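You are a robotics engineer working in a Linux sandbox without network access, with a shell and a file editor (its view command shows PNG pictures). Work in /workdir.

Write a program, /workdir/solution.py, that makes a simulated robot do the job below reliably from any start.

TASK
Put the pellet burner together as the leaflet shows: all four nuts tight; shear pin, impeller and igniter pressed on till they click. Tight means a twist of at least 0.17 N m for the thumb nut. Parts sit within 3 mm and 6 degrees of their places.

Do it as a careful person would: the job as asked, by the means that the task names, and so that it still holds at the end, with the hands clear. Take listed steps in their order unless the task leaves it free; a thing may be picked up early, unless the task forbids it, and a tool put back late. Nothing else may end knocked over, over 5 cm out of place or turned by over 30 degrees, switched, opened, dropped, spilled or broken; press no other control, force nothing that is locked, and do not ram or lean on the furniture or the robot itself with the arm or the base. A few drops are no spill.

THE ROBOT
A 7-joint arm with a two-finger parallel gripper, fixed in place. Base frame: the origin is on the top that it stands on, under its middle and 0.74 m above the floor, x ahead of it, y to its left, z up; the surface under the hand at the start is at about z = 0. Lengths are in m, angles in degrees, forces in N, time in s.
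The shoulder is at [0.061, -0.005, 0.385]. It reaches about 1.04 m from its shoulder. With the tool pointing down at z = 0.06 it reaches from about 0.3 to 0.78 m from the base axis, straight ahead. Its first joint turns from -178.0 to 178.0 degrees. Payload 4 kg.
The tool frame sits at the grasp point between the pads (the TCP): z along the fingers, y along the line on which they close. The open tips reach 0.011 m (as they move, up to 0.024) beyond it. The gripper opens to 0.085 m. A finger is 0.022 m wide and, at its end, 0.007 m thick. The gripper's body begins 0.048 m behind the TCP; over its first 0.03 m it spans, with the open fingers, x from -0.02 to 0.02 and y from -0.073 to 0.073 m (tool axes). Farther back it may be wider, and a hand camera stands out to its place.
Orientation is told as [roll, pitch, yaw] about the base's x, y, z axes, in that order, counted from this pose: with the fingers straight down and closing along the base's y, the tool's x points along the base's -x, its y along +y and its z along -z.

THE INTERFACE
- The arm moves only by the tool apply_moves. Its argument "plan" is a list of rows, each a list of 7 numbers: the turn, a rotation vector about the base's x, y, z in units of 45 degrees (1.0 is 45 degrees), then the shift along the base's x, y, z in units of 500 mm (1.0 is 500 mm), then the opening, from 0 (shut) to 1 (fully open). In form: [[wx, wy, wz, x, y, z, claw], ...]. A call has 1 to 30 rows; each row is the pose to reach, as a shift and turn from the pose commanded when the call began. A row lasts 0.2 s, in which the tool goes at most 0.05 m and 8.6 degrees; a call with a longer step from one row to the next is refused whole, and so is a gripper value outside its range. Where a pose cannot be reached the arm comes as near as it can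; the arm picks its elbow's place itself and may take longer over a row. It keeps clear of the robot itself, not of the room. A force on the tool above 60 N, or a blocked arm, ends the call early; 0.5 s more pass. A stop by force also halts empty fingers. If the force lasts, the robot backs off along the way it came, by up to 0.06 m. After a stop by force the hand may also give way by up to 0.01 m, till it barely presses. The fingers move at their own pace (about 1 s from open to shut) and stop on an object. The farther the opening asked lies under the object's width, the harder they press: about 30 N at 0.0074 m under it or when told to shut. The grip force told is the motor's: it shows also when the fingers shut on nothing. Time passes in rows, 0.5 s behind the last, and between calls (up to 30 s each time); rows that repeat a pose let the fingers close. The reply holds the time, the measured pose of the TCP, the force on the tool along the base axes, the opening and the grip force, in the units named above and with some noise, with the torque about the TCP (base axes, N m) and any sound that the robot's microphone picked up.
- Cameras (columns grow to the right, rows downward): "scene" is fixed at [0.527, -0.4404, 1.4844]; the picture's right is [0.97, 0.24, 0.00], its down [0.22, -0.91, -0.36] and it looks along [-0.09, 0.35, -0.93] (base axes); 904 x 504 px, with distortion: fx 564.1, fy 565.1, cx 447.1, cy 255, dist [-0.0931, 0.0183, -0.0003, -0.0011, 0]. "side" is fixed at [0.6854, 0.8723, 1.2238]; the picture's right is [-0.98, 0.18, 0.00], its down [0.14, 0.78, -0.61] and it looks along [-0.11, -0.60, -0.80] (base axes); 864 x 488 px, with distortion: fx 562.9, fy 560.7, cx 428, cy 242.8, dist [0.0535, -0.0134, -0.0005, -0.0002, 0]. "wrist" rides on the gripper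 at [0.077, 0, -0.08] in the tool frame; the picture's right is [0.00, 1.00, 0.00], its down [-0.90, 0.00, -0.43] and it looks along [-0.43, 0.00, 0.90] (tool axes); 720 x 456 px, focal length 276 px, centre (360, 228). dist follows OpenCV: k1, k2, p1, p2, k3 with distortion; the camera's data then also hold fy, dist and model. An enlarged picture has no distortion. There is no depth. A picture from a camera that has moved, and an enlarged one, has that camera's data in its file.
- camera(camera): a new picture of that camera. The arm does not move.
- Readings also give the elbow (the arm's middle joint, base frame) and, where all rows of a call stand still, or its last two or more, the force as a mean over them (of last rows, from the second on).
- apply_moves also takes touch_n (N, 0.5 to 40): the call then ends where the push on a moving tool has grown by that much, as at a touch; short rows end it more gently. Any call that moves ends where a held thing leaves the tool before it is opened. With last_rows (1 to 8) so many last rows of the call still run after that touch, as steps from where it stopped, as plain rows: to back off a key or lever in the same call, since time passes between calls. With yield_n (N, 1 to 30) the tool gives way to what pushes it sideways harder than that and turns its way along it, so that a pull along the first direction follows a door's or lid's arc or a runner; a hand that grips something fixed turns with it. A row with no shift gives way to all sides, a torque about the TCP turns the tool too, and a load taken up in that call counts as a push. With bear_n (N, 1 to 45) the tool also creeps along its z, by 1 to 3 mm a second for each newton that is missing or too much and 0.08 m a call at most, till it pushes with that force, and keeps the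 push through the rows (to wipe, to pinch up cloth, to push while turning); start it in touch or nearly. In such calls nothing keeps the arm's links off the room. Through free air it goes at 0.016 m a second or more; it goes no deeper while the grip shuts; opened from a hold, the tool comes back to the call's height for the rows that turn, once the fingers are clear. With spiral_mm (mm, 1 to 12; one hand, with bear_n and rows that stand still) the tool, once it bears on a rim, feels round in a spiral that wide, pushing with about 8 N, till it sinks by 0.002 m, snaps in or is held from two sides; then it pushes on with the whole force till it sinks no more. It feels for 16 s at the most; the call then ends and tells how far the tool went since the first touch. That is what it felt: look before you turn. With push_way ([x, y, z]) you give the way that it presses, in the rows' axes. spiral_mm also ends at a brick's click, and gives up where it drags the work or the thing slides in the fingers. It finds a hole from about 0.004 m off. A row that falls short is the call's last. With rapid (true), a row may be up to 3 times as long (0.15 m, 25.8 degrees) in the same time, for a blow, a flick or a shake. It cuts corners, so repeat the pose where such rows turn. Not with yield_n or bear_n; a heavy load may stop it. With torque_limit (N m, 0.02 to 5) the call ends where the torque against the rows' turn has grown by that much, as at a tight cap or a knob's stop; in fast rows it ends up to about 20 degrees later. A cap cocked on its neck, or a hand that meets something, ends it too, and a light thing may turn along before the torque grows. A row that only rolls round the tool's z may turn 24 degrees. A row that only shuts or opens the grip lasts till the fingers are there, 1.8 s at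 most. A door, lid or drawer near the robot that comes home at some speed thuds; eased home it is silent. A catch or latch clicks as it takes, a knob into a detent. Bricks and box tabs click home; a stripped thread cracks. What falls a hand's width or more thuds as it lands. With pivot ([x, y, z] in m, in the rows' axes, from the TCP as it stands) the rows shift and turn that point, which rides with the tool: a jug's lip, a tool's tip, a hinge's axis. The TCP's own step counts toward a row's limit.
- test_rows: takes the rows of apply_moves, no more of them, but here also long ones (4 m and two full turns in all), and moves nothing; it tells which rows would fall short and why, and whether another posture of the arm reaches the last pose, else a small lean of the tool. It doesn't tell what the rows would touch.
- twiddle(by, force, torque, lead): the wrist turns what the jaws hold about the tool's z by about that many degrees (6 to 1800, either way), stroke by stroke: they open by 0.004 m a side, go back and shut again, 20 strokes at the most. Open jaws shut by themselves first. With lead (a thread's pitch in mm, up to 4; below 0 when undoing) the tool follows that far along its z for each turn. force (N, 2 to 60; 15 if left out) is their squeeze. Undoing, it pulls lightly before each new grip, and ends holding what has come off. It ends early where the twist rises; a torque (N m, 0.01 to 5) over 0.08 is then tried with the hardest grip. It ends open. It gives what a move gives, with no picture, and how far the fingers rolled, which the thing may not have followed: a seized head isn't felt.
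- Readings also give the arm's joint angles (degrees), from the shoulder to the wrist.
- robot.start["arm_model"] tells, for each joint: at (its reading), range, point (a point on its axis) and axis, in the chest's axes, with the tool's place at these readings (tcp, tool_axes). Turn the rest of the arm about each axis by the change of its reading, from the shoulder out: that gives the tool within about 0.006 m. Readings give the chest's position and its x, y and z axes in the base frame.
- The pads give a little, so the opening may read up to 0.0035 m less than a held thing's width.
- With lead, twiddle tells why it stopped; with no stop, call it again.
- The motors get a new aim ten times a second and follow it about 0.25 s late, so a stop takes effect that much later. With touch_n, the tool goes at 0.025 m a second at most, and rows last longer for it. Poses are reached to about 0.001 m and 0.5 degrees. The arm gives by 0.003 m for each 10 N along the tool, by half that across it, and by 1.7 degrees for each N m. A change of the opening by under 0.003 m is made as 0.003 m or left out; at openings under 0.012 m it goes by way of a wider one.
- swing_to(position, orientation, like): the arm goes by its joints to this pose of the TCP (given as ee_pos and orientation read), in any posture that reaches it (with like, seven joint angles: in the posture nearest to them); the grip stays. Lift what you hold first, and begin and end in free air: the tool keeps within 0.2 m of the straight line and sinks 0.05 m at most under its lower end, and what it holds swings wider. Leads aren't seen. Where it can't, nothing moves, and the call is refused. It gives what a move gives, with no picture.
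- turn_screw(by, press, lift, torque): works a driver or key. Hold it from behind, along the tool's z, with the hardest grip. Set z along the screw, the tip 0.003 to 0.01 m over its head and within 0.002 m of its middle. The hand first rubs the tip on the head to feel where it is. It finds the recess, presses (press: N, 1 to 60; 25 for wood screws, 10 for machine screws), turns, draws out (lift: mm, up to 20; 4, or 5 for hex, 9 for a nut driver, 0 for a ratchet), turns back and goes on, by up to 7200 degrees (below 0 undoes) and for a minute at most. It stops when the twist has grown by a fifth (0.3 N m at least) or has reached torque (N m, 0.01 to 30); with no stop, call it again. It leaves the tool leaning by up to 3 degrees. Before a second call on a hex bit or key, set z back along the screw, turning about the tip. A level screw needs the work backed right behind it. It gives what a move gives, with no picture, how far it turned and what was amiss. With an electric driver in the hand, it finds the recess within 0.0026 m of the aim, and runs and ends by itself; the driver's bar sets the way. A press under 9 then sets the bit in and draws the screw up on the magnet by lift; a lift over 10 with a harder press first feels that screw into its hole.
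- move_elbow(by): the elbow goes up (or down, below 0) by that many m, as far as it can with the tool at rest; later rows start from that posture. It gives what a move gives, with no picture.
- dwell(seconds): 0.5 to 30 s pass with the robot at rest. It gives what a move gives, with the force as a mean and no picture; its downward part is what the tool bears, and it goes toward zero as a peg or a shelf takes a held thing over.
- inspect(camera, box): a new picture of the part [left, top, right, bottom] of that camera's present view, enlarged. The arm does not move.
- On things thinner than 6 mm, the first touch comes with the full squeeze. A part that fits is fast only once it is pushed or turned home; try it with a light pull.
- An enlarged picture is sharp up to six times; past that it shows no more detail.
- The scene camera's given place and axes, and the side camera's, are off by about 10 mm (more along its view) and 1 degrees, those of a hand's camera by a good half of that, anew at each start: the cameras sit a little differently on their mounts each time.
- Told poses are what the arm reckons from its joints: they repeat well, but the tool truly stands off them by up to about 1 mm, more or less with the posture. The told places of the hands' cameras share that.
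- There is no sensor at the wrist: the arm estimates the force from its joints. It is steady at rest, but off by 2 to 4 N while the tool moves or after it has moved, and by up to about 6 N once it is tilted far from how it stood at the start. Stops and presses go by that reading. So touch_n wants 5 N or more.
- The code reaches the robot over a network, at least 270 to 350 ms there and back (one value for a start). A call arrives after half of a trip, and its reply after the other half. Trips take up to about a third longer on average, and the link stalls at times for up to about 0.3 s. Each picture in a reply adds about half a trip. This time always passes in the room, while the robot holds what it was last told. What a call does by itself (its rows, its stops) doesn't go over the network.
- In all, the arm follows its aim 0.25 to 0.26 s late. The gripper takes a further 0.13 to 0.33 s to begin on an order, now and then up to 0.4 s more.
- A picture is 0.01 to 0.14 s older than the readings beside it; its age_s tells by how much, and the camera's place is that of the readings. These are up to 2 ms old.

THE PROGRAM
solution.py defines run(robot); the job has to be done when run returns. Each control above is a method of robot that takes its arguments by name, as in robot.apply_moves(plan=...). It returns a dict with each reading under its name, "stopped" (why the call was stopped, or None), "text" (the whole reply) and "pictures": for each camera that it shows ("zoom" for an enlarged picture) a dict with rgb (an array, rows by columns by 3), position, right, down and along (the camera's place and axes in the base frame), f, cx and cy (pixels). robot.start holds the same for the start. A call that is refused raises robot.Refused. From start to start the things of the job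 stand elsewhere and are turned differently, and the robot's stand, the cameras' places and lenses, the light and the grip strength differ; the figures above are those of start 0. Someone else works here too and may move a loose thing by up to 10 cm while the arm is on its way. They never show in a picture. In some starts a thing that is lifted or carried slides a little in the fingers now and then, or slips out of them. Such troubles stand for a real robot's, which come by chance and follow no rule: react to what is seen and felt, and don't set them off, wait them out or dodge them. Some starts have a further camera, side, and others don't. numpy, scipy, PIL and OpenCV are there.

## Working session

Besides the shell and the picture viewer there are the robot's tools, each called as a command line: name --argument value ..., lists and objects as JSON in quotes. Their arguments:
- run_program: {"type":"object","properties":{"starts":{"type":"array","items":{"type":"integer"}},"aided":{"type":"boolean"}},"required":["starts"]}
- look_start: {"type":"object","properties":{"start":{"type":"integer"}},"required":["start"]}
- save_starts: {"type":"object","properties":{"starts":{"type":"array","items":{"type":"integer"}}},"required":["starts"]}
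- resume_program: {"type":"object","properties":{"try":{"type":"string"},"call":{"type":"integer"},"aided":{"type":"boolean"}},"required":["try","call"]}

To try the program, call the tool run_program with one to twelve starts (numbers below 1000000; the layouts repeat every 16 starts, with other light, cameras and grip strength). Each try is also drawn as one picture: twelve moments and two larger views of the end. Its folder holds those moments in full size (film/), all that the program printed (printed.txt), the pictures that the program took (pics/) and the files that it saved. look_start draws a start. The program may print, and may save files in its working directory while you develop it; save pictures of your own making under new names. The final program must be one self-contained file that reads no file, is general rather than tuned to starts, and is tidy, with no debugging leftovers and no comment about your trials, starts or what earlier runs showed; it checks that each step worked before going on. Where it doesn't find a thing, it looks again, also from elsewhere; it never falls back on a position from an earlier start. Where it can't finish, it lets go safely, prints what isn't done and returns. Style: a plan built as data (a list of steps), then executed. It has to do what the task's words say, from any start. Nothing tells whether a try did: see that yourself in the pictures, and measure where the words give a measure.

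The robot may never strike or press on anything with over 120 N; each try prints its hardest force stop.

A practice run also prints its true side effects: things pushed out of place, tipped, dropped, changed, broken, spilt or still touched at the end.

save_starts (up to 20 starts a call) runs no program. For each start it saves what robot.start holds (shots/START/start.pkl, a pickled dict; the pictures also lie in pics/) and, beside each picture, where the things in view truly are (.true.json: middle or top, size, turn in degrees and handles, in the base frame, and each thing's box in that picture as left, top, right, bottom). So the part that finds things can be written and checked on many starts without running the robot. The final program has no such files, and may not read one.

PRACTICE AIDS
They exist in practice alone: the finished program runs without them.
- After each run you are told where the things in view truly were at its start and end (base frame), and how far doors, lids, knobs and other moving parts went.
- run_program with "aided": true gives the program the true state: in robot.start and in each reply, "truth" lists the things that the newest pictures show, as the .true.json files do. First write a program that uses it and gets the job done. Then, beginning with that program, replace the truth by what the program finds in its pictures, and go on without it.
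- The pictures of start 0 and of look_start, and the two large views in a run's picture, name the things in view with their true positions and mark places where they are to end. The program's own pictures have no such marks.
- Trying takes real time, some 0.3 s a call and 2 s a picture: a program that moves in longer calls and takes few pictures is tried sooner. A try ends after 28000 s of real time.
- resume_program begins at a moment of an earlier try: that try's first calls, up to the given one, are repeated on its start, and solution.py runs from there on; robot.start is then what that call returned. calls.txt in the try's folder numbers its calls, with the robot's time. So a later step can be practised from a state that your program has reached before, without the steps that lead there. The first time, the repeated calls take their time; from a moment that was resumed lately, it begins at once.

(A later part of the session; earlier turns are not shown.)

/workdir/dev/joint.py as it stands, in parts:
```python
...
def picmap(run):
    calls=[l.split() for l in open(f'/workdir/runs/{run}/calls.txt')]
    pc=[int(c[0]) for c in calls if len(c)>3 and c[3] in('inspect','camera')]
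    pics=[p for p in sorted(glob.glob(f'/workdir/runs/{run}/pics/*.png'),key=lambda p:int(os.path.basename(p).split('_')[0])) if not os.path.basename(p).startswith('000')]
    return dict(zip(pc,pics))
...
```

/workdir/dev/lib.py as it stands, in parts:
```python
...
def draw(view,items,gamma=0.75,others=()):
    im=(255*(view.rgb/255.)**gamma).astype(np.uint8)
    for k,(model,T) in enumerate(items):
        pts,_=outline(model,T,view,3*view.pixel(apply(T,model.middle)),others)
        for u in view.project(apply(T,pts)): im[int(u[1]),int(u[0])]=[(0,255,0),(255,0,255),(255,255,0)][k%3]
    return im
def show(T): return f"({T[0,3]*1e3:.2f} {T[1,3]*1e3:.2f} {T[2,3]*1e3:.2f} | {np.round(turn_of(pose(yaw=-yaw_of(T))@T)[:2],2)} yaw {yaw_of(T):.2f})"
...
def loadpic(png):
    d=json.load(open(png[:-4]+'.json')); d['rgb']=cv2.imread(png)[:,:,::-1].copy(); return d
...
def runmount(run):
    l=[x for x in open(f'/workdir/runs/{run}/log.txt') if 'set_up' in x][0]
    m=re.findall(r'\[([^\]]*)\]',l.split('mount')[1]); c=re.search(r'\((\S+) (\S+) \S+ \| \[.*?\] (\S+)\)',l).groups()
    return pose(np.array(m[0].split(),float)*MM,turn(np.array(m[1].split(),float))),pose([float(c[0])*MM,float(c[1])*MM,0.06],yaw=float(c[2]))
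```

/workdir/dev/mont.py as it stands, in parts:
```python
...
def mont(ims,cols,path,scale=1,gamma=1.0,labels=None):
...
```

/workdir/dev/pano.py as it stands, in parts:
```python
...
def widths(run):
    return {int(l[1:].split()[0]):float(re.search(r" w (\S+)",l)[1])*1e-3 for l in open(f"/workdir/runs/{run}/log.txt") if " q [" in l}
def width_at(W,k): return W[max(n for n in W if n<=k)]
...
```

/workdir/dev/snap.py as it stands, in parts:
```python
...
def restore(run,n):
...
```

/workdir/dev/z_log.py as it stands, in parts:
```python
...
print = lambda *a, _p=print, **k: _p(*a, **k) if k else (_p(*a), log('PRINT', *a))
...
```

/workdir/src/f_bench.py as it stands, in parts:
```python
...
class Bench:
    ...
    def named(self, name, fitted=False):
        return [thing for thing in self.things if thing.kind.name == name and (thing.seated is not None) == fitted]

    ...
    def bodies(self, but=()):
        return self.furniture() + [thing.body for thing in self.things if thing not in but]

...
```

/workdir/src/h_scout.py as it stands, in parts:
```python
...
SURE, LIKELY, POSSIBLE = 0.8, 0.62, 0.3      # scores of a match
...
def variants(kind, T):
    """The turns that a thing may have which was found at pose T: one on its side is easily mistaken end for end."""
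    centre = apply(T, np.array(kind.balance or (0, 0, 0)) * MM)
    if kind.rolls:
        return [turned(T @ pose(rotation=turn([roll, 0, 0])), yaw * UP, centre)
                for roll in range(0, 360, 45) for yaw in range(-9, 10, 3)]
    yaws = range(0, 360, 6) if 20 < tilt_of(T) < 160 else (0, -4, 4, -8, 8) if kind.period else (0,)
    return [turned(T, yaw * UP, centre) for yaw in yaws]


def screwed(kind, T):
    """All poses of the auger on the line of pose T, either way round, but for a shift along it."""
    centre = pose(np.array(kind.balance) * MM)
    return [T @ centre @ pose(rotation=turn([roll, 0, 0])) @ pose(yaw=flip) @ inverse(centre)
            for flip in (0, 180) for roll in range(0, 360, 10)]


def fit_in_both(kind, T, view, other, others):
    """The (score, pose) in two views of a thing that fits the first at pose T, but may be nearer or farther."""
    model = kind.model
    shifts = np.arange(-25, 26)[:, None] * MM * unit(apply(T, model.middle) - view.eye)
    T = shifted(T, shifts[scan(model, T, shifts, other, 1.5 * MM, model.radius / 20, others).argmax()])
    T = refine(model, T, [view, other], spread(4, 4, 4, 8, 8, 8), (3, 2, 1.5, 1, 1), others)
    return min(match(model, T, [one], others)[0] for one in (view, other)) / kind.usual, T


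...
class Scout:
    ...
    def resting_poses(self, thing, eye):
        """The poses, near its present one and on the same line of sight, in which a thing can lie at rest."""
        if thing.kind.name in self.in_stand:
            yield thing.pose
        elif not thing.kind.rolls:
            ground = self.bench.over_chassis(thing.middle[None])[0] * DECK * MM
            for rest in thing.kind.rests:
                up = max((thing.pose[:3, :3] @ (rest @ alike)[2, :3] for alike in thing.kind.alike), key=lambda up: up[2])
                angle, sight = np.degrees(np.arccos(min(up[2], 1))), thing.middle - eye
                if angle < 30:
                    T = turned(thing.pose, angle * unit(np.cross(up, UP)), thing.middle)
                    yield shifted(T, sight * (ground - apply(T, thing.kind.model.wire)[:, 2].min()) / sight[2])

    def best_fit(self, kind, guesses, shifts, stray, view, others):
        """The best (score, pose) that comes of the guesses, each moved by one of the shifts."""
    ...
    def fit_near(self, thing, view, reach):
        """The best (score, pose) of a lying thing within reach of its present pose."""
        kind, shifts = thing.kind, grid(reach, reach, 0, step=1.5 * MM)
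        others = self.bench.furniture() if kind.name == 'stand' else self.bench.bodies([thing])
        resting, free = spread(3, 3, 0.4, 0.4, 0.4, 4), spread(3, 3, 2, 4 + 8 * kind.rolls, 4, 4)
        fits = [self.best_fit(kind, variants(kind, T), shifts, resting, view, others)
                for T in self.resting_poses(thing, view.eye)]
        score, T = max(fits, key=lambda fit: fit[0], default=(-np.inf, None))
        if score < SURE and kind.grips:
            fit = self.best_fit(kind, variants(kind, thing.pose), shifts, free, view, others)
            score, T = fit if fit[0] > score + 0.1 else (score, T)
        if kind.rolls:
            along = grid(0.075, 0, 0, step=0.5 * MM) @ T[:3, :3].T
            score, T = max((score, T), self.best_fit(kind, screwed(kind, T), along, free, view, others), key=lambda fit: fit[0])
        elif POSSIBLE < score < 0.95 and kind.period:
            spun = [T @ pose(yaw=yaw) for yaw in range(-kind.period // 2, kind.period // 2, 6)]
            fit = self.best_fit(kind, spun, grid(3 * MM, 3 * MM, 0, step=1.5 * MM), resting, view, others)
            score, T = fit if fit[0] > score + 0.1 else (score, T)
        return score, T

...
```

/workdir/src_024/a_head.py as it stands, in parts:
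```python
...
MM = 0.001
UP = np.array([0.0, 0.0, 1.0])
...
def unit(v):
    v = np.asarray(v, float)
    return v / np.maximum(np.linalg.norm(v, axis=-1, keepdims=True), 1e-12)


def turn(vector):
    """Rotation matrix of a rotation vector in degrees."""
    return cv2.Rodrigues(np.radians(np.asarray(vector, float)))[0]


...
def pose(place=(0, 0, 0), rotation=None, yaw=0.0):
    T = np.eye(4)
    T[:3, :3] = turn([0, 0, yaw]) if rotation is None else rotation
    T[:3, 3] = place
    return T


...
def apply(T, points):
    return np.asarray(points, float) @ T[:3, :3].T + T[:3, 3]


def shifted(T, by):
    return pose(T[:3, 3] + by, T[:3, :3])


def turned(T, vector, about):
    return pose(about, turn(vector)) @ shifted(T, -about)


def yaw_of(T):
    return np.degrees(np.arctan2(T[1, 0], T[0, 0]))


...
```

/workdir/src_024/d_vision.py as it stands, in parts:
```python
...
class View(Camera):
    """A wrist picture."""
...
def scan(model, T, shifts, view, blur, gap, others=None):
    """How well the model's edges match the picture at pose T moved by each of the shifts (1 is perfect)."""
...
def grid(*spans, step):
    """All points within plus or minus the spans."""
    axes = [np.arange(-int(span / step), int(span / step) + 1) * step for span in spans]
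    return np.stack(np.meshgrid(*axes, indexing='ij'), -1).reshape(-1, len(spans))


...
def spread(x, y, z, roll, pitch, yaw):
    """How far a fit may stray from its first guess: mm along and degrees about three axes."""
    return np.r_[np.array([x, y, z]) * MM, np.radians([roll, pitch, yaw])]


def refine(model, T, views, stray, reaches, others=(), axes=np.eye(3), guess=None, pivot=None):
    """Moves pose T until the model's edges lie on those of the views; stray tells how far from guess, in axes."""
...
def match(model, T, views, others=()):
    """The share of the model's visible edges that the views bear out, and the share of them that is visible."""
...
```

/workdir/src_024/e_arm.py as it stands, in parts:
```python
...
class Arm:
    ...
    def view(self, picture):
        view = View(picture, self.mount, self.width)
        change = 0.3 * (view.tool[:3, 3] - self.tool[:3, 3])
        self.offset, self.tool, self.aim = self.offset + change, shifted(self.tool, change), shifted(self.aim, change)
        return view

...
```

```bash
cd /workdir; cat dev/t67.py; cat dev/snap.py; cat dev/plan.py; cat dev/fallen.py
```

```text
from fp import *
for run,snap,ns in (('024_start66',838,(851,863,867,871,882,886)),('024_start67',731,(757,767,786,790,800,804)),('024_start68',716,(722,729,743))):
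    mount,ch=runmount(run); pm=picmap(run); W=widths(run)
    for l in open(f'/workdir/runs/{run}/log.txt'):
        m=re.match(r'\[(\d+) \d+s\] refit auger (\d\.\d+).*\) d\[(.*?)\] r\[(.*?)\]',l)
        if not m or int(m[1]) not in ns: continue
        n=int(m[1]); h,s=restore(run,snap); b=s.bench; th=b.named('auger')[0]; T=parse_pose(l)
        d,r=(np.array(x.split(),float) for x in (m[3],m[4]))
        th.pose=pose(T[:3,3]-d*MM,turn(r).T@T[:3,:3]); T0=th.pose
        if n>770 and run[-1]=='7': b.named('funnel')[0].pose=pose([.3517,-.4717,0],yaw=65)
        v=View(loadpic(pm[n]),mount,width_at(W,n)); t0=time.time()
        sc=s.refit(th,v,12*MM); print(run[-2:],n,m[2],'from',show(T0),'->',round(sc,2),show(th.pose),round(time.time()-t0,1))
from lib import *
def restore(run,n):
    d=pickle.load(open(f'/workdir/runs/{run}/snap_{n}.pkl','rb'))
    kin=Kinematics.__new__(Kinematics); kin.__dict__.update(d['kin'])
    b=Bench(kin,d['chassis']); b.leaflet=d['leaflet']; b.things=[Thing(KINDS[k],T,1,s) for k,T,s in d['things']]
    h=Hand.__new__(Hand); h.bench=b; h.kinematics=kin; h.load=None; h.mount=d['mount']; h.width=h.opening=d['opening']
    q=[l for l in open(f'/workdir/runs/{run}/log.txt') if ' q [' in l and int(l[1:].split()[0])<=n][-1]
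    h.aim=h.tool=kin.forward(np.array(re.search(r' q \[([^\]]*)\]',q)[1].split(),float))[0]
    s=Scout(h); s.bench=b; s.in_stand=d['in_stand']
    return h,s
from lib import *
from det import NAMES
NAMES=dict(NAMES,**{'igniter rod':'igniter','shear pin':'pin'})
CAL=pickle.load(open('/workdir/dev/cal.pkl','rb')); DET={r[0]:r for r in pickle.load(open('/workdir/dev/det.pkl','rb'))}
class FakeHand: pass
def world(k):
    st=pickle.load(open(f'/workdir/shots/{k}/start.pkl','rb'))
    kin=Kinematics(st); b=Bench(kin,CAL[k][0])
    b.leaflet=DET[k][1] if k in DET else b.chassis@at_mm(0,220,-60)
    for t in truth(k):
        if t['name'] not in NAMES: continue
        K=KINDS[NAMES[t['name']]]; T=pose(yaw=t['yaw']); T=shifted(T,t['centre']-apply(T,K.model.middle))
        if K.name not in('auger','pin','igniter'): T[2,3]=0
        if any(o.kind is K and apart(o.pose,T)<0.01 for o in b.things): continue
        b.things.append(Thing(K,T))
    ig=b.named('igniter')[0].pose
    b.things.append(Thing(KINDS['stand'],ig@inverse(IN_STAND['igniter'])))
    if k in DET:
        c=[(s,T) for s,n,T,v in DET[k][2] if n=='rest']
        if c: b.things.append(Thing(KINDS['rest'],max(c,key=lambda x:x[0])[1]))
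    b.things.append(Thing(KINDS['mug'],b.chassis@at_mm(-525,350,-60)))
    h=FakeHand(); h.bench=b; h.kinematics=kin; h.hand=h
    return b,h
def desc(h): 
    return f"t{tool_tilt(h.tool):.0f}"+("P" if abs(h.width-0.026)<1e-4 else "")+(f"r{angle_between(h.tool,h.coming):.0f}" if angle_between(h.tool,h.coming)>1 else '')
def do(b,f):
    s=''; step=f.step
    for _ in range(5):
        c=f.choose(b.named(step.part))
        if c is None:
            th=b.named(step.part)[0]
            try: tool,shift=best_push(b,th,f.next_holds(th))
            except Trouble: return s+'NONE',None
            th.pose=shifted(th.pose,shift-0.006*unit(shift)); s+='PUSH>'; continue
        th,h,op=c
        c,rel=f.release_for(th,h,{})
        s+=desc(h)+(f"o{(op-h.width)*500:.0f}" if op-h.width<0.013 else '')
        if rel: 
            th.pose=f.seat()@rel.turn
            if step.part=='nut':
                th.pose=shifted(th.pose,6*MM*UP)
                try: st=best_stroke(b,th); s+=f"s{15*(len(st)-1)}l{tool_tilt(st[0]):.0f}"
                except Trouble: s+='NOSTROKE'
                th.pose=shifted(th.pose,-6*MM*UP)
            th.seated=inverse(b.chassis)@th.pose
            return s+(f"d{rel.drop}" if rel.drop else '')+(f"c{c:.0f}" if c>1.5 else ''),th
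        _,rest,lying=best_rest(th.kind,h); th.pose=pose(th.middle*[1,1,0])@lying
        place,_=parking_place(b,th,h,rest,lying,f.next_holds(th)); th.pose=place@inverse(rest)@lying; s+=f'>PARK{tilt_of(rest):.0f}/{tilt_of(lying):.0f}>'; f.parkings+=1
    return s+'LOOP',None
def one(k,prep=None):
    b,h=world(k); out=[]; t0=time.time()
    for step in PLAN:
        f=Fitter(h,step)
        if not b.named(step.part): continue
        if prep: prep(b,step)
        s,th=do(b,f)
        if th is None and b.named(step.part):
            th=b.named(step.part)[0]; th.pose=f.seat(); th.seated=inverse(b.chassis)@th.pose
        out.append(step.part[:3]+':'+s)
    return f"{k} {time.time()-t0:.0f}s "+' '.join(out)
if __name__=='__main__':
    from multiprocessing import Pool
    for r in Pool(2).imap(one,list(map(int,sys.argv[1:])) or range(16)): print(r,flush=True)
from plan import *
def case(a):
    name,ri,k,seed=a; rng=np.random.default_rng(seed); b,h=world(k); t0=time.time()
    for step in PLAN:
        f=Fitter(h,step)
        if not b.named(step.part): return f'{name} {k} missing'
        th=b.named(step.part)[0]
        if step.part==name: break
        th.pose=f.seat(); th.seated=inverse(b.chassis)@th.pose
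    if name=='nut': b.things=[t for t in b.things if t.kind.name!='nut' or t is th]
    rest=th.kind.rests[ri]; at=th.middle*[1,1,0]
    for _ in range(300):
        T=pose(at+np.r_[rng.normal(0,.03,2),0],yaw=rng.uniform(0,360))@shifted(rest,-apply(rest,th.kind.model.middle)*[1,1,0])
        if free_round(b,th,T)>0.001: break
    th.pose=T; fr=free_round(b,th,T)
    try: s=do(b,f)[0]
    except Trouble as e: s='TROUBLE '+str(e)
    return f'{name:9s} rest {ri} {tilt_of(rest):3.0f} k {k:2d} seed {seed} free {fr*1e3:2.0f} {time.time()-t0:3.0f}s {s}'
if __name__=='__main__':
    names=sys.argv[3:] or ['nut','pin','igniter','funnel','bearing','impeller','spreader','cover','motor','pot','fan']
    n,procs=int(sys.argv[1]),int(sys.argv[2]); rng=np.random.default_rng(1)
    jobs=[(name,ri,int(rng.integers(16)),int(rng.integers(1000))) for name in names for ri,r in enumerate(KINDS[name].rests) if tilt_of(r)>5 for _ in range(n)]
    from multiprocessing import Pool
    for r in Pool(procs).imap(case,jobs): print(r,flush=True)
```

```bash
cd /workdir/dev; time python t67.py; cat ../src/c_z.py
```

```text
66 851 0.74 from (537.89 64.12 58.19 | [12.24 -0.5 ] yaw 132.30) -> 0.26 (537.89 64.12 58.19 | [12.24 -0.5 ] yaw 132.30) 1.5
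66 863 0.72 from (553.44 76.05 60.09 | [61.79  1.32] yaw 135.54) -> 0.41 (553.44 76.05 60.09 | [61.79  1.32] yaw 135.54) 1.5
66 867 0.68 from (550.17 106.63 54.55 | [-101.94    4.2 ] yaw 135.06) -> 0.65 (535.86 127.69 19.55 | [70.43 -7.08] yaw 139.26) 1.6
66 871 0.38 from (481.70 174.20 29.80 | [-161.      0.53] yaw -42.78) -> 0.39 (481.70 174.20 29.80 | [-161.      0.53] yaw -42.78) 1.3
66 882 1.06 from (536.51 118.61 14.89 | [0.2  0.42] yaw 135.90) -> 1.06 (560.53 88.03 14.23 | [164.77   0.  ] yaw 135.75) 0.7
66 886 0.99 from (560.53 88.08 14.12 | [164.62   0.  ] yaw 135.70) -> 0.99 (559.99 87.78 13.65 | [163.77  -0.01] yaw 135.75) 0.8
67 757 1.08 from (407.26 -433.06 11.95 | [ 0.64 -0.98] yaw -108.40) -> 1.1 (408.16 -434.31 14.12 | [15.13 -0.19] yaw -108.58) 0.6
67 757 1.08 from (405.02 -431.81 8.31 | [ 0.32 -0.57] yaw -105.52) -> 1.11 (408.16 -434.30 14.12 | [15.08 -0.19] yaw -108.58) 0.6
67 767 1.10 from (408.19 -434.24 14.18 | [15.03 -0.18] yaw -108.66) -> 1.0 (407.56 -434.76 14.13 | [13.43 -0.43] yaw -108.62) 0.5
67 786 0.72 from (482.70 -428.02 17.43 | [ 0.37 -0.24] yaw -124.64) -> 0.72 (479.13 -431.32 18.11 | [89.64  1.89] yaw -122.99) 1.3
67 790 0.61 from (479.10 -431.30 18.10 | [89.7  1.9] yaw -123.01) -> 0.63 (478.62 -430.95 15.38 | [86.47  1.24] yaw -122.99) 1.3
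67 800 0.66 from (467.90 -443.41 16.30 | [0.11 0.54] yaw -121.76) -> 0.62 (478.55 -430.48 18.00 | [82.74  2.22] yaw -122.68) 1.3
67 804 1.15 from (473.99 -437.36 15.44 | [-159.22    0.02] yaw -122.63) -> 1.15 (475.26 -427.81 14.27 | [46.74 -0.04] yaw -123.12) 0.7
68 722 1.13 from (420.09 -43.10 14.13 | [12.95 -0.03] yaw 80.17) -> 1.13 (420.36 -43.15 14.09 | [15.31  0.04] yaw 80.24) 0.8
68 729 0.52 from (420.00 -43.10 48.90 | [15.3 -0. ] yaw 80.20) -> 0.19 (420.00 -43.10 48.90 | [15.3 -0. ] yaw 80.20) 1.5
68 743 1.17 from (416.90 -40.81 16.66 | [-0.92  1.12] yaw 81.10) -> 1.17 (416.31 -41.10 14.53 | [-13.21   0.14] yaw 80.89) 0.8
# ---------------------------------------------------------------- kinds of things and how to hold them

ANY_WAY, SQUARE, ALONG_X, ALONG_Y = tuple(range(0, 360, 10)), (0, 90, 180, 270), (0, 180), (90, 270)


@dataclass
class Grip:
    """Pads that close to width along one of the headings, on centre, their tips depth below it (mm, part's frame)."""
    width: float
    centre: tuple
    depth: float
    headings: tuple
    cost: float = 0.0
    slides: tuple = (0,)           # other places for the pads along the faces
    roll: int = 18                 # how far the hand may come leaning over one finger
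    lean: int = 180                # how far it may lean about the line between the pads
    span: float = 0.0              # how much of the part's length the pads have to cover
    frames: tuple = (np.eye(4),)   # the places on the part at which all this holds


def auger_grips():
    """Across two flights wherever they are uppermost or, as a last resort, by its square end, where it is apt to droop."""
    along_flight = tuple(pose([angle / 15 * MM, 0, 0], turn([angle, 0, 0])) for angle in range(-270, 90, 5))
    faces = tuple(pose(rotation=turn([angle, 0, 0])) for angle in SQUARE)
    return (Grip(26, (95, 0, 10.4), 3.6, (22, 202), 1, roll=6, lean=0, frames=along_flight),
            Grip(12, (19, 0, 0), 4, ALONG_Y, 35, slides=(0, -6, 6), roll=12, lean=40, span=20, frames=faces))


@dataclass(eq=False)
class Kind:
    name: str
    model: Model
    colour: str
    period: int            # the turn after which it looks and fits the same; 0 if it is round
    usual: float           # how well a clear picture of it matches
    balance: tuple = ()    # its centre of mass, in mm
    grips: tuple = ()
    count: int = 1
    rolls: bool = False    # whether it may lie rolled about its length, and fits upside down too
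    topples: bool = True   # whether it may come to lie otherwise than upright

    def symmetries(self):
        return [pose(yaw=yaw) for yaw in range(0, 360, self.period or 10)] + [pose(rotation=turn([180, 0, 0]))] * self.rolls

    def alike(self):
        """The turns with which it sits in its place as well."""
        return [pose(yaw=yaw) for yaw in ANY_WAY] if self.period <= 60 else self.symmetries

    def rests(self):
        """The poses in which it can lie on a level surface, from upright to upside down."""
        if not (self.grips and self.topples):
            return [np.eye(4)]
        if self.rolls:
            return [pose(-self.model.wire[:, 2].min() * UP, turn([roll, 0, 0])) for roll in (15, -15, 45, -45, 75, -75)]
        points, rests = self.model.wire, {}
        for normal in np.unique(ConvexHull(points).equations[:, :3].round(3), axis=0):
            tilt, side = np.degrees([np.arccos(np.clip(-normal[2], -1, 1)), np.arctan2(normal[1], normal[0])])
            T = pose(rotation=turn([0, tilt, 0])) @ pose(yaw=-side * (1 < tilt < 179))
            lying, (x, y, _) = apply(T, points) / MM, apply(T, self.balance)
            foot = cv2.convexHull(np.float32(lying[lying[:, 2] < lying[:, 2].min() + 0.4, :2]))
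            if cv2.pointPolygonTest(foot, (x, y), True) > -1 and cv2.arcLength(foot, True) > 20:
                T = T if self.period else pose(rotation=turn([0, tilt, 0]))
                key = round(tilt / 12), round(wrap(side + 1, self.period or 1) / 25) * (6 < tilt < 174)
                rests.setdefault(key, []).append((cv2.contourArea(foot), shifted(T, -lying[:, 2].min() * MM * UP)))
        return [max(rests[key], key=lambda rest: rest[0])[1] for key in sorted(rests)]


KINDS = {kind.name: kind for kind in (
    Kind('fan', fan_model(), 'dark', 90, 0.72, (0, 0, 12), (Grip(60, (0, 0, 16), 8, SQUARE, slides=(0, -17, 17)),)),
    Kind('pot', pot_model(), 'dark', 180, 0.8, (0, 0, 28), (Grip(62.2, (0, 0, 54.5), 6.5, ANY_WAY, roll=12),)),
    Kind('guard', guard_model(), 'blue', 90, 0.75, (0, 0, 4),
         (Grip(60, (0, 0, 5), 3, SQUARE, slides=(0, -21, 21), roll=0),), topples=False),
    Kind('nut', nut_model(), 'yellow', 0, 0.8, (0, 0, 15),
         (Grip(24.7, (0, 0, 17.4), 8, ANY_WAY), Grip(13.2, (0, 0, 5), 5, ANY_WAY, 1, roll=0)), count=4),
    Kind('bearing', bearing_model(), 'white', 180, 0.7, (0, 0, 12),
         (Grip(11.8, (0, 0, 17), 7.5, ALONG_X, 0.3), Grip(30, (0, 0, 19), 8.5, ALONG_Y))),
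    Kind('motor', motor_model(), 'grey', 360, 0.76, (2, 0, 25),
         (Grip(49.4, (0, 0, 29), 10, ALONG_Y), Grip(42.8, (0, 0, 32), 6.5, ALONG_X, 0.5),
          Grip(43.6, (0, 0, 2), 12, ALONG_X, 14, slides=(-24, 24, -33, 33), roll=12))),
    Kind('auger', auger_model(), 'steel', 360, 0.62, (88, 0, 0), auger_grips(), rolls=True),
    Kind('impeller', impeller_model(), 'white', 60, 0.74, (0, 0, 8),
         (Grip(16.2, (0, 0, 16), 5.8, ANY_WAY, roll=6), Grip(52.6, (0, 0, 4.3), 5, tuple(range(0, 360, 60)), 4, roll=0))),
    Kind('pin', pin_model(), 'red', 0, 0.82, (0, 0, 23.5),
         (Grip(18, (0, 0, 25.5), 4.5, ANY_WAY, roll=6), Grip(4.8, (0, 0, 8), 7, ANY_WAY, 1, roll=0))),
    Kind('igniter', igniter_model(), 'white', 0, 0.8, (0, 0, 47), (Grip(17.2, (0, 0, 62), 9, ANY_WAY, roll=6),)),
    Kind('cover', cover_model(), 'red', 360, 0.88, (0, 0, 27),
         (Grip(48.8, (0, 0, 30), 10, ALONG_Y, slides=(0, -15, 15, -30, 30, -45, 45)),
          Grip(31.8, (-34.2, 0, 44), 3.7, ALONG_X, 1.5, roll=6))),
    Kind('spreader', spreader_model(), 'steel', 0, 0.72, (0, 0, 22),
         (Grip(54.8, (0, 0, 37), 8, ANY_WAY, roll=12), Grip(62.4, (0, 0, 10), 6, ANY_WAY, 3, roll=0))),
    Kind('funnel', funnel_model(), 'grey', 90, 0.8, (0, 0, 28),
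         (Grip(52.2, (0, 0, 39), 8, SQUARE, slides=(0, -12, 12)), Grip(23.5, (0, 0, 4), 4, SQUARE, 2, roll=0))),
    Kind('stand', block_model(), 'wood', 360, 0.8),
    Kind('rest', rest_model(), 'wood', 360, 0.6),
    Kind('mug', mug_model(), 'yellow', 0, 0.7))}


def filled_stand(names):
    """The wooden stand as it looks with these parts in it."""
    parts = [piece.moved(IN_STAND[name]) for name in names for piece in KINDS[name].model.pieces]
    return Model(KINDS['stand'].model.pieces + parts)
real	0m17.466s
user	0m19.338s
sys	0m0.180s
```

```bash
cd /workdir; dev/ed.sh <<'E'
sub('src/h_scout.py','''def fit_in_both(kind''','''def grounded(kind, T, eye, ground):
    """Pose T, moved along the line of sight until the thing lies on ground of that height."""
    sight = apply(T, kind.model.middle) - eye
    return shifted(T, sight * (ground - apply(T, kind.model.wire)[:, 2].min()) / sight[2])


def fit_in_both(kind''')
sub('src/h_scout.py','''                angle, sight = np.degrees(np.arccos(min(up[2], 1))), thing.middle - eye
                if angle < 30:
                    T = turned(thing.pose, angle * unit(np.cross(up, UP)), thing.middle)
                    yield shifted(T, sight * (ground - apply(T, thing.kind.model.wire)[:, 2].min()) / sight[2])
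''','''                angle = np.degrees(np.arccos(min(up[2], 1)))
                if angle < 30:
                    yield grounded(thing.kind, turned(thing.pose, angle * unit(np.cross(up, UP)), thing.middle), eye, ground)
''')
sub('src/h_scout.py','''            along = grid(0.075, 0, 0, step=0.5 * MM) @ T[:3, :3].T
            score, T = max((score, T), self.best_fit(kind, screwed(kind, T), along, free, view, others), key=lambda fit: fit[0])
''','''            level = pose(apply(T, kind.model.middle), yaw=yaw_of(T)) @ pose(-kind.model.middle)
            for line in (T, grounded(kind, level, view.eye, 0.0)):
                if line is T or score < SURE:
                    along = grid(0.075, 0, 0, step=0.5 * MM) @ line[:3, :3].T
                    fit = self.best_fit(kind, screwed(kind, line), along, free, view, others)
                    score, T = fit if fit[0] > score else (score, T)
''')
E
dev/build.sh; cd dev; time python t67.py
```

```text
2466 solution.py
66 851 0.74 from (537.89 64.12 58.19 | [12.24 -0.5 ] yaw 132.30) -> 0.57 (537.89 64.12 58.19 | [12.24 -0.5 ] yaw 132.30) 2.3
66 863 0.72 from (553.44 76.05 60.09 | [61.79  1.32] yaw 135.54) -> 0.64 (560.62 88.50 15.62 | [157.38   0.09] yaw 133.95) 2.1
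66 867 0.68 from (550.17 106.63 54.55 | [-101.94    4.2 ] yaw 135.06) -> 0.86 (561.85 101.93 21.36 | [-109.2     2.07] yaw 135.36) 1.2
66 871 0.38 from (481.70 174.20 29.80 | [-161.      0.53] yaw -42.78) -> 0.39 (481.70 174.20 29.80 | [-161.      0.53] yaw -42.78) 1.9
66 882 1.06 from (536.51 118.61 14.89 | [0.2  0.42] yaw 135.90) -> 1.06 (560.53 88.03 14.23 | [164.77   0.  ] yaw 135.75) 0.7
66 886 0.99 from (560.53 88.08 14.12 | [164.62   0.  ] yaw 135.70) -> 0.99 (559.99 87.78 13.65 | [163.77  -0.01] yaw 135.75) 0.8
67 757 1.08 from (407.26 -433.06 11.95 | [ 0.64 -0.98] yaw -108.40) -> 1.1 (408.16 -434.31 14.12 | [15.13 -0.19] yaw -108.58) 0.6
67 757 1.08 from (405.02 -431.81 8.31 | [ 0.32 -0.57] yaw -105.52) -> 1.11 (408.16 -434.30 14.12 | [15.08 -0.19] yaw -108.58) 0.6
67 767 1.10 from (408.19 -434.24 14.18 | [15.03 -0.18] yaw -108.66) -> 1.0 (407.56 -434.76 14.13 | [13.43 -0.43] yaw -108.62) 0.5
67 786 0.72 from (482.70 -428.02 17.43 | [ 0.37 -0.24] yaw -124.64) -> 0.72 (479.13 -431.32 18.11 | [89.64  1.89] yaw -122.99) 1.9
67 790 0.61 from (479.10 -431.30 18.10 | [89.7  1.9] yaw -123.01) -> 0.68 (478.60 -430.96 15.02 | [86.36  0.99] yaw -122.98) 1.8
67 800 0.66 from (467.90 -443.41 16.30 | [0.11 0.54] yaw -121.76) -> 0.62 (478.55 -430.48 18.00 | [82.74  2.22] yaw -122.68) 1.9
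67 804 1.15 from (473.99 -437.36 15.44 | [-159.22    0.02] yaw -122.63) -> 1.15 (475.26 -427.81 14.27 | [46.74 -0.04] yaw -123.12) 0.6
68 722 1.13 from (420.09 -43.10 14.13 | [12.95 -0.03] yaw 80.17) -> 1.13 (420.36 -43.15 14.09 | [15.31  0.04] yaw 80.24) 0.7
68 729 0.52 from (420.00 -43.10 48.90 | [15.3 -0. ] yaw 80.20) -> 0.47 (420.00 -43.10 48.90 | [15.3 -0. ] yaw 80.20) 2.1
68 743 1.17 from (416.90 -40.81 16.66 | [-0.92  1.12] yaw 81.10) -> 1.17 (416.31 -41.10 14.53 | [-13.21   0.14] yaw 80.89) 0.7
real	0m21.070s
user	0m22.866s
sys	0m0.227s
```

```bash
cd /workdir/dev; cat fp.py; grep -n "^\[7[6-9][0-9] \|^\[80[0-9] " ../runs/024_start67/log.txt | cut -c1-200 | head -70
```

```text
"""refits of run 023.. over the chassis, with truth"""
from pano import *
from snap import restore
def cases(runs):
    for d in runs:
        run=os.path.basename(d)
        if not os.path.exists(d+'/calls.txt'): continue
        mount,ch=runmount(run); pm=picmap(run); W=widths(run); snaps=sorted(int(re.findall(r'snap_(\d+)',f)[0]) for f in glob.glob(d+'/snap_*'))
        for l in open(d+'/log.txt'):
            m=re.match(r'\[(\d+) \d+s\] refit (\w+) (\d\.\d+).*vs-truth \[(.*?)\] yaw (\S+) tilt (\S+)',l)
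            if not m or float(m[3])<0.62 or int(m[1]) not in pm or int(m[1])<snaps[0]: continue
            n=int(m[1]); T=parse_pose(l); K=KINDS[m[2]]
            if CHASSIS.distance(apply(inverse(ch),apply(T,K.model.middle)[None])*[1,1,0])[0]>0.002: continue
            p=loadpic(pm[n])
            if abs(p['f']-2*WRIST_F)<2: continue
            h,s=restore(run,max(k for k in snaps if k<=n)); b=s.bench
            b.things=[t for t in b.things if t.kind is not K or (t.seated is not None and K.count>1)]
            yield run,n,K,T,View(p,mount,width_at(W,n)),b,float(m[3]),np.linalg.norm(np.array(m[4].split(),float))
if __name__=='__main__':
    ims=[];seen=set()
    for run,n,K,T,v,b,sc,err in cases(sorted(glob.glob('/workdir/runs/023_*'))):
        if err>40 and (run,K.name,n//40) not in seen and len(ims)<12:
            seen.add((run,K.name,n//40)); im=draw(v,[(K.model,T)]+[(CHASSIS,b.chassis)]); cv2.putText(im,f'{run[-2:]} {n} {K.name} {sc}',(10,30),0,1,(255,0,0),2); ims.append(im)
    mont(ims,3,'/tmp/m.png',1,.9)
772:[760 1533s]    . apply_moves 1  p [ 298.  -117.6  192. ] F [-1. -1.  0.] Mz -0.01 w 85.3 g 0 q [-28  18  -1 136   1  26  27]  
773:[761 1533s] sight_seat d[0.03 0.51 0.38] r[ 0.    0.   -0.01] mouth [0. 0.] m [0.71 0.71] 
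774:[762 1533s] check sits bearing 1.17 (-64.2 -17.2 0.6 | [-0.6 -0.3] 179.6) d[0.3  0.49 0.48] r[ 0.26 -0.54 -0.  ]  
775:[762 1533s] FIT motor snap 762
776:[763 1533s] check sits motor 1.01 (-146.5 -18.4 -0.6 | [ 0.1 -0.2] 0.1) d[-0.87  0.89 -0.81] r[-0.3  -0.06  0.  ]  
777:[763 1533s] FIT auger snap 763
778:[763 1533s] choose == auger hold (13.0 2.2 20.6 | [6. 0.] 180.0) w 12 cost 4.6 open 27 cpu 8
779:[764 1547s]    . swing_to   p [ 391.2 -443.4  123.1] F [-1.  0. -0.] Mz 0.03 w 85.3 g 0 q [-56  48   2  92 -12  34 -43]  
780:[765 1548s]    . apply_moves 1  p [ 392.9 -442.5   94.2] F [-1. -1.  0.] Mz -0.13 w 85.3 g 0 q [-56  51   1  92 -12  30 -42]  
781:[766 1550s]    . apply_moves 1  p [ 392.2 -442.1   93.6] F [-1. -1. -0.] Mz 0.04 w 26.5 g 0 q [-56  51   1  93 -12  30 -42]  mean force: [-1.09, -0.82, -0.15]
782:[767 1550s] refit auger 1.10 (407.7 -434.8 14.3 | [14.6 -0.3] -108.7) d[-0.49 -0.56  0.12] r[ 0.03  0.44 -0.08]  
783:[768 1553s]    . apply_moves 1  p [ 393.3 -443.4   78.7] F [-2. -0.  0.] Mz -0.09 w 26.5 g 0 q [-55  52   2  92 -12  29 -42]  
784:[769 1555s]    . apply_moves 9 {'touch_n': 6.0} p [ 400.  -445.8   34.4] F [-0. -1. -1.] Mz 0.04 w 26.5 g 0 q [-55  58   1  90 -13  25 -42]  
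785:[770 1557s]    . apply_moves 1  p [ 400.3 -445.9   34.4] F [ 1. -1. -1.] Mz 0.08 w 12.0 g 38 q [-55  58   1  90 -13  25 -42]  mean force: [0.1, -1.38, -0.82]
786:[771 1560s]    . apply_moves 11 {'touch_n': 16.0} p [ 400.  -446.1   88. ] F [-1. -2. -2.] Mz 0.11 w 12.0 g 39 q [-54  52   2  91 -13  31 -43]  
787:[772 1560s] gauge d[-0.27 -0.25 -0.35] r[ 0.03 -0.1   0.03] m [0.71 0.54]  
788:[773 1563s]    . apply_moves 11 {'touch_n': 16.0} p [ 400.1 -446.   127.5] F [-1. -2.  0.] Mz -0.12 w 0.0 g 28 q [-54  48   2  90 -10  35 -45] STOP heard: thud | stopped in row 9: the held thing l
789:[774 1565s]    . apply_moves 1  p [ 400.1 -446.1  127.6] F [-0. -1.  0.] Mz -0.09 w 22.1 g 0 q [-54  48   2  90 -10  35 -45]  mean force: [-0.49, -1.21, 0.17]
790:[775 1566s]    . apply_moves 3  p [ 394.4 -443.3  166.8] F [-1. -2.  0.] Mz -0.07 w 22.1 g 0 q [-54  43   2  91 -10  39 -46]  
791:[776 1566s] refit auger 0.30 (407.7 -434.8 107.5 | [ 8.6 -0.6] -108.7) d[0. 0. 0.] r[-0. -0. -0.]  
792:[777 1571s]    . swing_to   p [ 362.4 -482.3  255.4] F [-1. -1. -1.] Mz 0.24 w 22.1 g 0 q [-59  30  -1 104   1  22  -1]  
793:[778 1572s]    . apply_moves 1  p [ 362.4 -482.2  255.1] F [-2. -0. -1.] Mz 0.19 w 22.1 g 0 q [-59  30  -1 104   2  21  -1]  
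794:[779 1574s]    . apply_moves 1  p [ 361.6 -481.9  255. ] F [-1. -1. -2.] Mz 0.08 w 84.8 g 0 q [-59  30  -1 104   2  21  -1]  mean force: [-1.45, -0.31, -1.34]
795:[783 1574s] refit spreader 1.04 (313.9 -664.7 0.0 | [-0.6  0.6] 2.0) d[ 0.65 -0.18  0.25] r[-0.67  0.15  0.01]  
796:[783 1574s] refit stand 1.05 (210.5 -604.6 -0.3 | [-0.1 -0.2] -121.5) d[-0.47  0.45 -0.13] r[0.12 0.06 0.01]  
797:[783 1574s] refit funnel 1.11 (351.7 -471.7 -0.3 | [0.5 0. ] 65.0) d[-5.29  5.33 -0.43] r[0.16 0.33 8.46]  
798:[784 1582s]    . swing_to   p [ 414.8 -466.5  172.8] F [-2. -1. -1.] Mz 0.20 w 84.8 g 0 q [-53  40  -1 104   2  10  -2]  
799:[785 1583s]    . apply_moves 1  p [ 414.7 -467.   172.8] F [-2. -1. -1.] Mz 0.17 w 84.8 g 0 q [-54  40  -1 104   2  10  -2]  
800:[786 1583s] refit auger 0.72 (479.1 -431.3 18.1 | [89.7  1.9 -1.9] -123.0) d[-3.6  -3.28  0.67] r[-47.98 -75.38  -0.41]  
801:[786 1583s] look_round [ 381.65 -511.84  108.34] cpu 5
802:[786 1583s] choose == auger hold (90.3 29.1 10.6 | [-41.4 -57.2 -24.2] -40.2) w 26 cost 1.8 open 40 cpu 3
803:[787 1593s]    . swing_to   p [ 402.1 -493.3  122.7] F [-1.  0. -0.] Mz 0.03 w 84.8 g 0 q [-61  49   0  93 -28  24  73]  
804:[788 1594s]    . apply_moves 1  p [ 400.5 -494.4   99.9] F [-2. -1. -1.] Mz 0.21 w 84.8 g 0 q [-63  52  -2  93 -28  21  75]  
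805:[789 1596s]    . apply_moves 1  p [ 401.  -493.8   99.8] F [-1. -1. -1.] Mz 0.27 w 39.5 g 0 q [-63  52  -2  93 -28  21  75]  mean force: [-0.95, -1.09, -0.64]
806:[790 1596s] refit auger 0.61 (479.1 -431.3 18.1 | [89.7  1.9 -1.9] -123.0) d[0. 0. 0.] r[0. 0. 0.]  
807:[791 1599s]    . apply_moves 1  p [ 401.9 -493.8  132.9] F [-1. -0. -2.] Mz -0.07 w 39.5 g 0 q [-62  48   0  93 -27  25  73]  
808:[792 1604s]    . swing_to   p [ 412.9 -471.7  255.2] F [-2.  0. -2.] Mz -0.06 w 39.5 g 0 q [-54  32  -1 100   0  23   0]  
809:[793 1605s]    . apply_moves 1  p [ 412.8 -471.6  255. ] F [-1. -0. -2.] Mz 0.12 w 39.5 g 0 q [-54  32   0 100   0  22   0]  
810:[794 1607s]    . apply_moves 1  p [ 413.3 -471.3  255.5] F [-1. -0. -1.] Mz 0.17 w 85.3 g 0 q [-53  32   0 100   1  23   0]  mean force: [-1.1, -0.17, -0.95]
811:[798 1607s] refit spreader 1.08 (313.6 -664.7 -0.1 | [-0.3  0.5] 2.0) d[-0.38  0.05 -0.11] r[ 0.33 -0.12 -0.  ]  
812:[798 1607s] refit funnel 1.04 (351.8 -471.8 0.1 | [0.1 0. ] 64.9) d[ 0.08 -0.1   0.35] r[-0.19 -0.36 -0.13]  
813:[799 1614s]    . apply_moves 2  p [ 404.2 -483.9  171. ] F [-1.  1. -1.] Mz 0.04 w 85.3 g 0 q [-54  41   0 103   0  11   0]  
814:[800 1614s] refit auger 0.66 (474.0 -437.3 15.4 | [-159.2    0.     0.2] -122.6) d[ 6.1   6.11 -0.9 ] r[ 84.73 134.9    0.74]  
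815:[800 1614s] look_round [ 434.91 -499.42   14.66] cpu 5
816:[800 1614s] PRINT auger: the auger was not where it had been
817:[800 1614s] FIT auger snap 800
818:[800 1614s] choose == auger hold (81.7 -10.6 -29.1 | [170.1   1.9 -27.7] 66.7) w 26 cost 1.0 open 40 cpu 2
819:[801 1621s]    . swing_to   p [ 428.  -506.7  118.4] F [-1. -1. -0.] Mz 0.07 w 85.3 g 0 q [-54  59   0  65   0  55  44]  
820:[802 1622s]    . apply_moves 1  p [ 428.6 -506.1  107.4] F [-0. -1. -0.] Mz 0.08 w 85.3 g 0 q [-54  60   0  64   0  55  44]  
821:[803 1624s]    . apply_moves 1  p [ 428.6 -505.4  106.8] F [-1. -2. -0.] Mz 0.12 w 39.5 g 0 q [-54  60   0  65   0  55  44]  mean force: [-0.47, -1.67, -0.22]
822:[804 1624s] refit auger 1.15 (475.2 -427.8 14.3 | [46.7 -0. ] -123.1) d[ 1.21  9.56 -1.14] r[ 83.59 129.43  -0.02]  
823:[804 1624s] PRINT auger: the auger needs another hold
824:[804 1624s] FIT auger snap 804
825:[804 1624s] choose == auger hold (93.0 15.5 26.8 | [-12.  -27.5  -2.9] -65.0) w 26 cost 1.7 open 40 cpu 2
826:[805 1628s]    . apply_moves 1  p [ 428.4 -505.7  133.3] F [-0. -0. -1.] Mz 0.00 w 39.5 g 0 q [-54  58   0  64   0  58  44]  
827:[806 1631s]    . swing_to   p [ 401.7 -491.7  133.4] F [-1. -2. -1.] Mz 0.00 w 39.5 g 0 q [-60  48  -1  91 -15  26  61]  
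828:[807 1632s]    . apply_moves 1  p [ 402.2 -492.5  101.6] F [-1. -0. -1.] Mz -0.03 w 39.5 g 0 q [-60  51  -2  92 -16  23  61]  
829:[808 1633s]    . apply_moves 1  p [ 402.  -491.9  101. ] F [-1. -1. -2.] Mz 0.00 w 39.5 g 0 q [-60  51  -2  92 -16  23  61]  mean force: [-0.94, -0.7, -1.47]
830:[809 1633s] refit auger 1.15 (475.1 -427.8 14.8 | [47.8  0.1] -123.1) d[-0.13  0.    0.56] r[-0.51 -0.98 -0.03]  
```

```bash
cd /workdir; dev/ed.sh <<'E'
sub('src/h_scout.py','''            level = pose(apply(T, kind.model.middle), yaw=yaw_of(T)) @ pose(-kind.model.middle)
            for line in (T, grounded(kind, level, view.eye, 0.0)):
                if line is T or score < SURE:
                    along = grid(0.075, 0, 0, step=0.5 * MM) @ line[:3, :3].T
                    fit = self.best_fit(kind, screwed(kind, line), along, free, view, others)
                    score, T = fit if fit[0] > score else (score, T)
''','''            along = grid(0.075, 0, 0, step=0.5 * MM) @ T[:3, :3].T
            score, T = max((score, T), self.best_fit(kind, screwed(kind, T), along, free, view, others), key=lambda fit: fit[0])
''')
sub('src/h_scout.py','''for roll in range(0, 360, 45) for yaw in range(-9, 10, 3)]''','''for roll in range(0, 360, 45) for yaw in np.arange(-9, 10, 1.5)]''')
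E
dev/build.sh; cd dev; time python t67.py
```

```text
2462 solution.py
66 851 0.74 from (537.89 64.12 58.19 | [12.24 -0.5 ] yaw 132.30) -> 0.26 (537.89 64.12 58.19 | [12.24 -0.5 ] yaw 132.30) 2.0
66 863 0.72 from (553.44 76.05 60.09 | [61.79  1.32] yaw 135.54) -> 0.41 (553.44 76.05 60.09 | [61.79  1.32] yaw 135.54) 1.8
66 867 0.68 from (550.17 106.63 54.55 | [-101.94    4.2 ] yaw 135.06) -> 0.65 (535.86 127.69 19.55 | [70.43 -7.08] yaw 139.26) 2.1
66 871 0.38 from (481.70 174.20 29.80 | [-161.      0.53] yaw -42.78) -> 0.36 (481.70 174.20 29.80 | [-161.      0.53] yaw -42.78) 1.7
66 882 1.06 from (536.51 118.61 14.89 | [0.2  0.42] yaw 135.90) -> 1.06 (560.53 88.02 14.20 | [164.73  -0.  ] yaw 135.75) 0.9
66 886 0.99 from (560.53 88.08 14.12 | [164.62   0.  ] yaw 135.70) -> 0.99 (559.99 87.78 13.65 | [163.77  -0.01] yaw 135.75) 1.0
67 757 1.08 from (407.26 -433.06 11.95 | [ 0.64 -0.98] yaw -108.40) -> 1.11 (408.16 -434.31 14.13 | [15.18 -0.2 ] yaw -108.58) 0.7
67 757 1.08 from (405.02 -431.81 8.31 | [ 0.32 -0.57] yaw -105.52) -> 1.11 (408.16 -434.30 14.15 | [14.95 -0.18] yaw -108.58) 0.7
67 767 1.10 from (408.19 -434.24 14.18 | [15.03 -0.18] yaw -108.66) -> 1.0 (407.56 -434.76 14.13 | [13.43 -0.43] yaw -108.62) 0.6
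67 786 0.72 from (482.70 -428.02 17.43 | [ 0.37 -0.24] yaw -124.64) -> 0.74 (479.04 -431.45 18.33 | [89.54  1.17] yaw -122.97) 1.5
67 790 0.61 from (479.10 -431.30 18.10 | [89.7  1.9] yaw -123.01) -> 0.43 (479.10 -431.30 18.10 | [89.7  1.9] yaw -123.01) 1.5
67 800 0.66 from (467.90 -443.41 16.30 | [0.11 0.54] yaw -121.76) -> 0.68 (478.82 -431.42 17.60 | [89.49  0.97] yaw -122.98) 1.6
67 804 1.15 from (473.99 -437.36 15.44 | [-159.22    0.02] yaw -122.63) -> 1.15 (475.26 -427.81 14.27 | [46.74 -0.04] yaw -123.12) 0.8
68 722 1.13 from (420.09 -43.10 14.13 | [12.95 -0.03] yaw 80.17) -> 1.13 (420.36 -43.16 14.08 | [15.21  0.04] yaw 80.24) 0.9
68 729 0.52 from (420.00 -43.10 48.90 | [15.3 -0. ] yaw 80.20) -> 0.19 (420.00 -43.10 48.90 | [15.3 -0. ] yaw 80.20) 1.8
68 743 1.17 from (416.90 -40.81 16.66 | [-0.92  1.12] yaw 81.10) -> 1.16 (416.31 -41.10 14.53 | [-13.21   0.14] yaw 80.89) 0.9
real	0m21.118s
user	0m23.173s
sys	0m0.316s
```

```bash
cd /workdir/dev; cat > t67b.py <<'E'
from fp import *
run='024_start67'; mount,ch=runmount(run); pm=picmap(run); W=widths(run)
h,s=restore(run,731); b=s.bench; th=b.named('auger')[0]; b.named('funnel')[0].pose=pose([.3517,-.4717,0],yaw=65)
T=pose([.47526,-.42781,.01427],turn([0,0,-123.12])@turn([46.74,0,0])); ims=[]
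for n in (786,790,800,804):
    v=View(loadpic(pm[n]),mount,width_at(W,n)); K=th.kind; others=b.bodies([th])
    T2=refine(K.model,T,[v],spread(3,3,2,12,4,4),(3,2,1.5,1,1),others)
    print(n,match(K.model,T,[v],others),match(K.model,T2,[v],others),show(T2), scan(K.model,T,grid(0,0,0,step=MM),v,1.2*MM,K.model.radius/20,others))
    W2=pose([.47913,-.43132,.01811],turn([0,0,-123])@turn([0,1.9,0])@turn([89.6,0,0]))
    print('   wrong',match(K.model,W2,[v],others),scan(K.model,W2,grid(0,0,0,step=MM),v,1.2*MM,K.model.radius/20,others))
    ims.append(draw(v,[(K.model,T)]))
mont(ims,2,'/tmp/m.png',1,.9)
E
python t67b.py; grep -n "def scan" -A32 ../src/d_vision.py
```

```text
786 (np.float64(0.6581474496918375), np.float64(1.0)) (np.float64(0.7366648180840928), np.float64(1.0)) (474.97 -427.85 14.89 | [48.23  0.12] yaw -123.15) [0.259]
   wrong (np.float64(0.464223517967045), np.float64(1.0)) [0.283]
790 (np.float64(0.4098642397540338), np.float64(0.9601593625498008)) (np.float64(0.7106767325138789), np.float64(0.9555555555555556)) (474.78 -427.67 14.62 | [47.43  0.08] yaw -123.16) [0.239]
   wrong (np.float64(0.2990618084784461), np.float64(0.9934924078091106)) [0.251]
800 (np.float64(0.5508308843850858), np.float64(0.9476861167002012)) (np.float64(0.7513035488777329), np.float64(0.9455645161290323)) (474.84 -427.73 14.74 | [47.71  0.11] yaw -123.13) [0.231]
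   wrong (np.float64(0.41972936780932896), np.float64(0.9526748971193416)) [0.253]
804 (np.float64(0.7070892609305773), np.float64(0.9637826961770624)) (np.float64(0.710426635609249), np.float64(0.9637826961770624)) (475.25 -427.80 14.26 | [46.71 -0.04] yaw -123.12) [0.272]
   wrong (np.float64(0.2797428101299589), np.float64(0.9919191919191919)) [0.201]
146:def scan(model, T, shifts, view, blur, gap, others=None):
147-    """How well the model's edges match the picture at pose T moved by each of the shifts (1 is perfect)."""
148-    points, normals = outline(model, T, view, gap, others)
149-    if len(points) < 5:
150-        return np.zeros(len(shifts))
151-    q = np.float32(view.local(apply(T, points)))
152-    directions = view.field(blur / view.pixel(apply(T, model.middle)))
153-    wanted, scores = np.float32(doubled(normals) - doubled(normals).mean(0)).ravel(), []
154-    for part in np.array_split(np.float32(shifts @ view.camera[:3, :3]), len(shifts) // 2000 + 1):
155-        scale = view.f / np.maximum(q[:, 2] + part[:, 2:], 1e-3)
156-        u, v = ((q[:, k] + part[:, k:k + 1]) * scale + view.centre[k] for k in (0, 1))
157-        scores.append(sample(directions, u, v).reshape(len(part), -1) @ wanted / len(points))
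158-    return np.concatenate(scores)
159-
160-
161-def grid(*spans, step):
162-    """All points within plus or minus the spans."""
163-    axes = [np.arange(-int(span / step), int(span / step) + 1) * step for span in spans]
164-    return np.stack(np.meshgrid(*axes, indexing='ij'), -1).reshape(-1, len(spans))
165-
166-
167-def find_edges(view, uv, normals, reach):
168-    """Offset along each normal to the likeliest edge within reach pixels, and how clear that edge is."""
169-    steps = np.arange(-np.ceil(reach) - 1, np.ceil(reach) + 1.1, 0.5)
170-    across = np.c_[normals[:, 1], -normals[:, 0]]
171-    spots = uv[:, None] + normals[:, None] * steps[:, None]
172-    profile = sum(sample(view.log, *np.moveaxis(spots + k * across[:, None], 2, 0)) for k in (-1.5, 0, 1.5)) / 3
173-    slope = np.linalg.norm(profile[:, 2:] - profile[:, :-2], axis=2)
174-    before, here, after, steps = slope[:, :-2], slope[:, 1:-1], slope[:, 2:], steps[2:-2]
175-    merit = np.where((here >= before) & (here > after), np.sqrt(here) * np.exp(-1.4 * (steps / reach) ** 2), 0)
176-    best = (np.arange(len(uv)), merit.argmax(1))
177-    bend = np.minimum(before[best] - 2 * here[best] + after[best], -1e-9)
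178-    clear = np.clip((here[best] - 1.5 * view.grain) / (8 * view.grain), 0, 1) * (merit[best] > 0)
```

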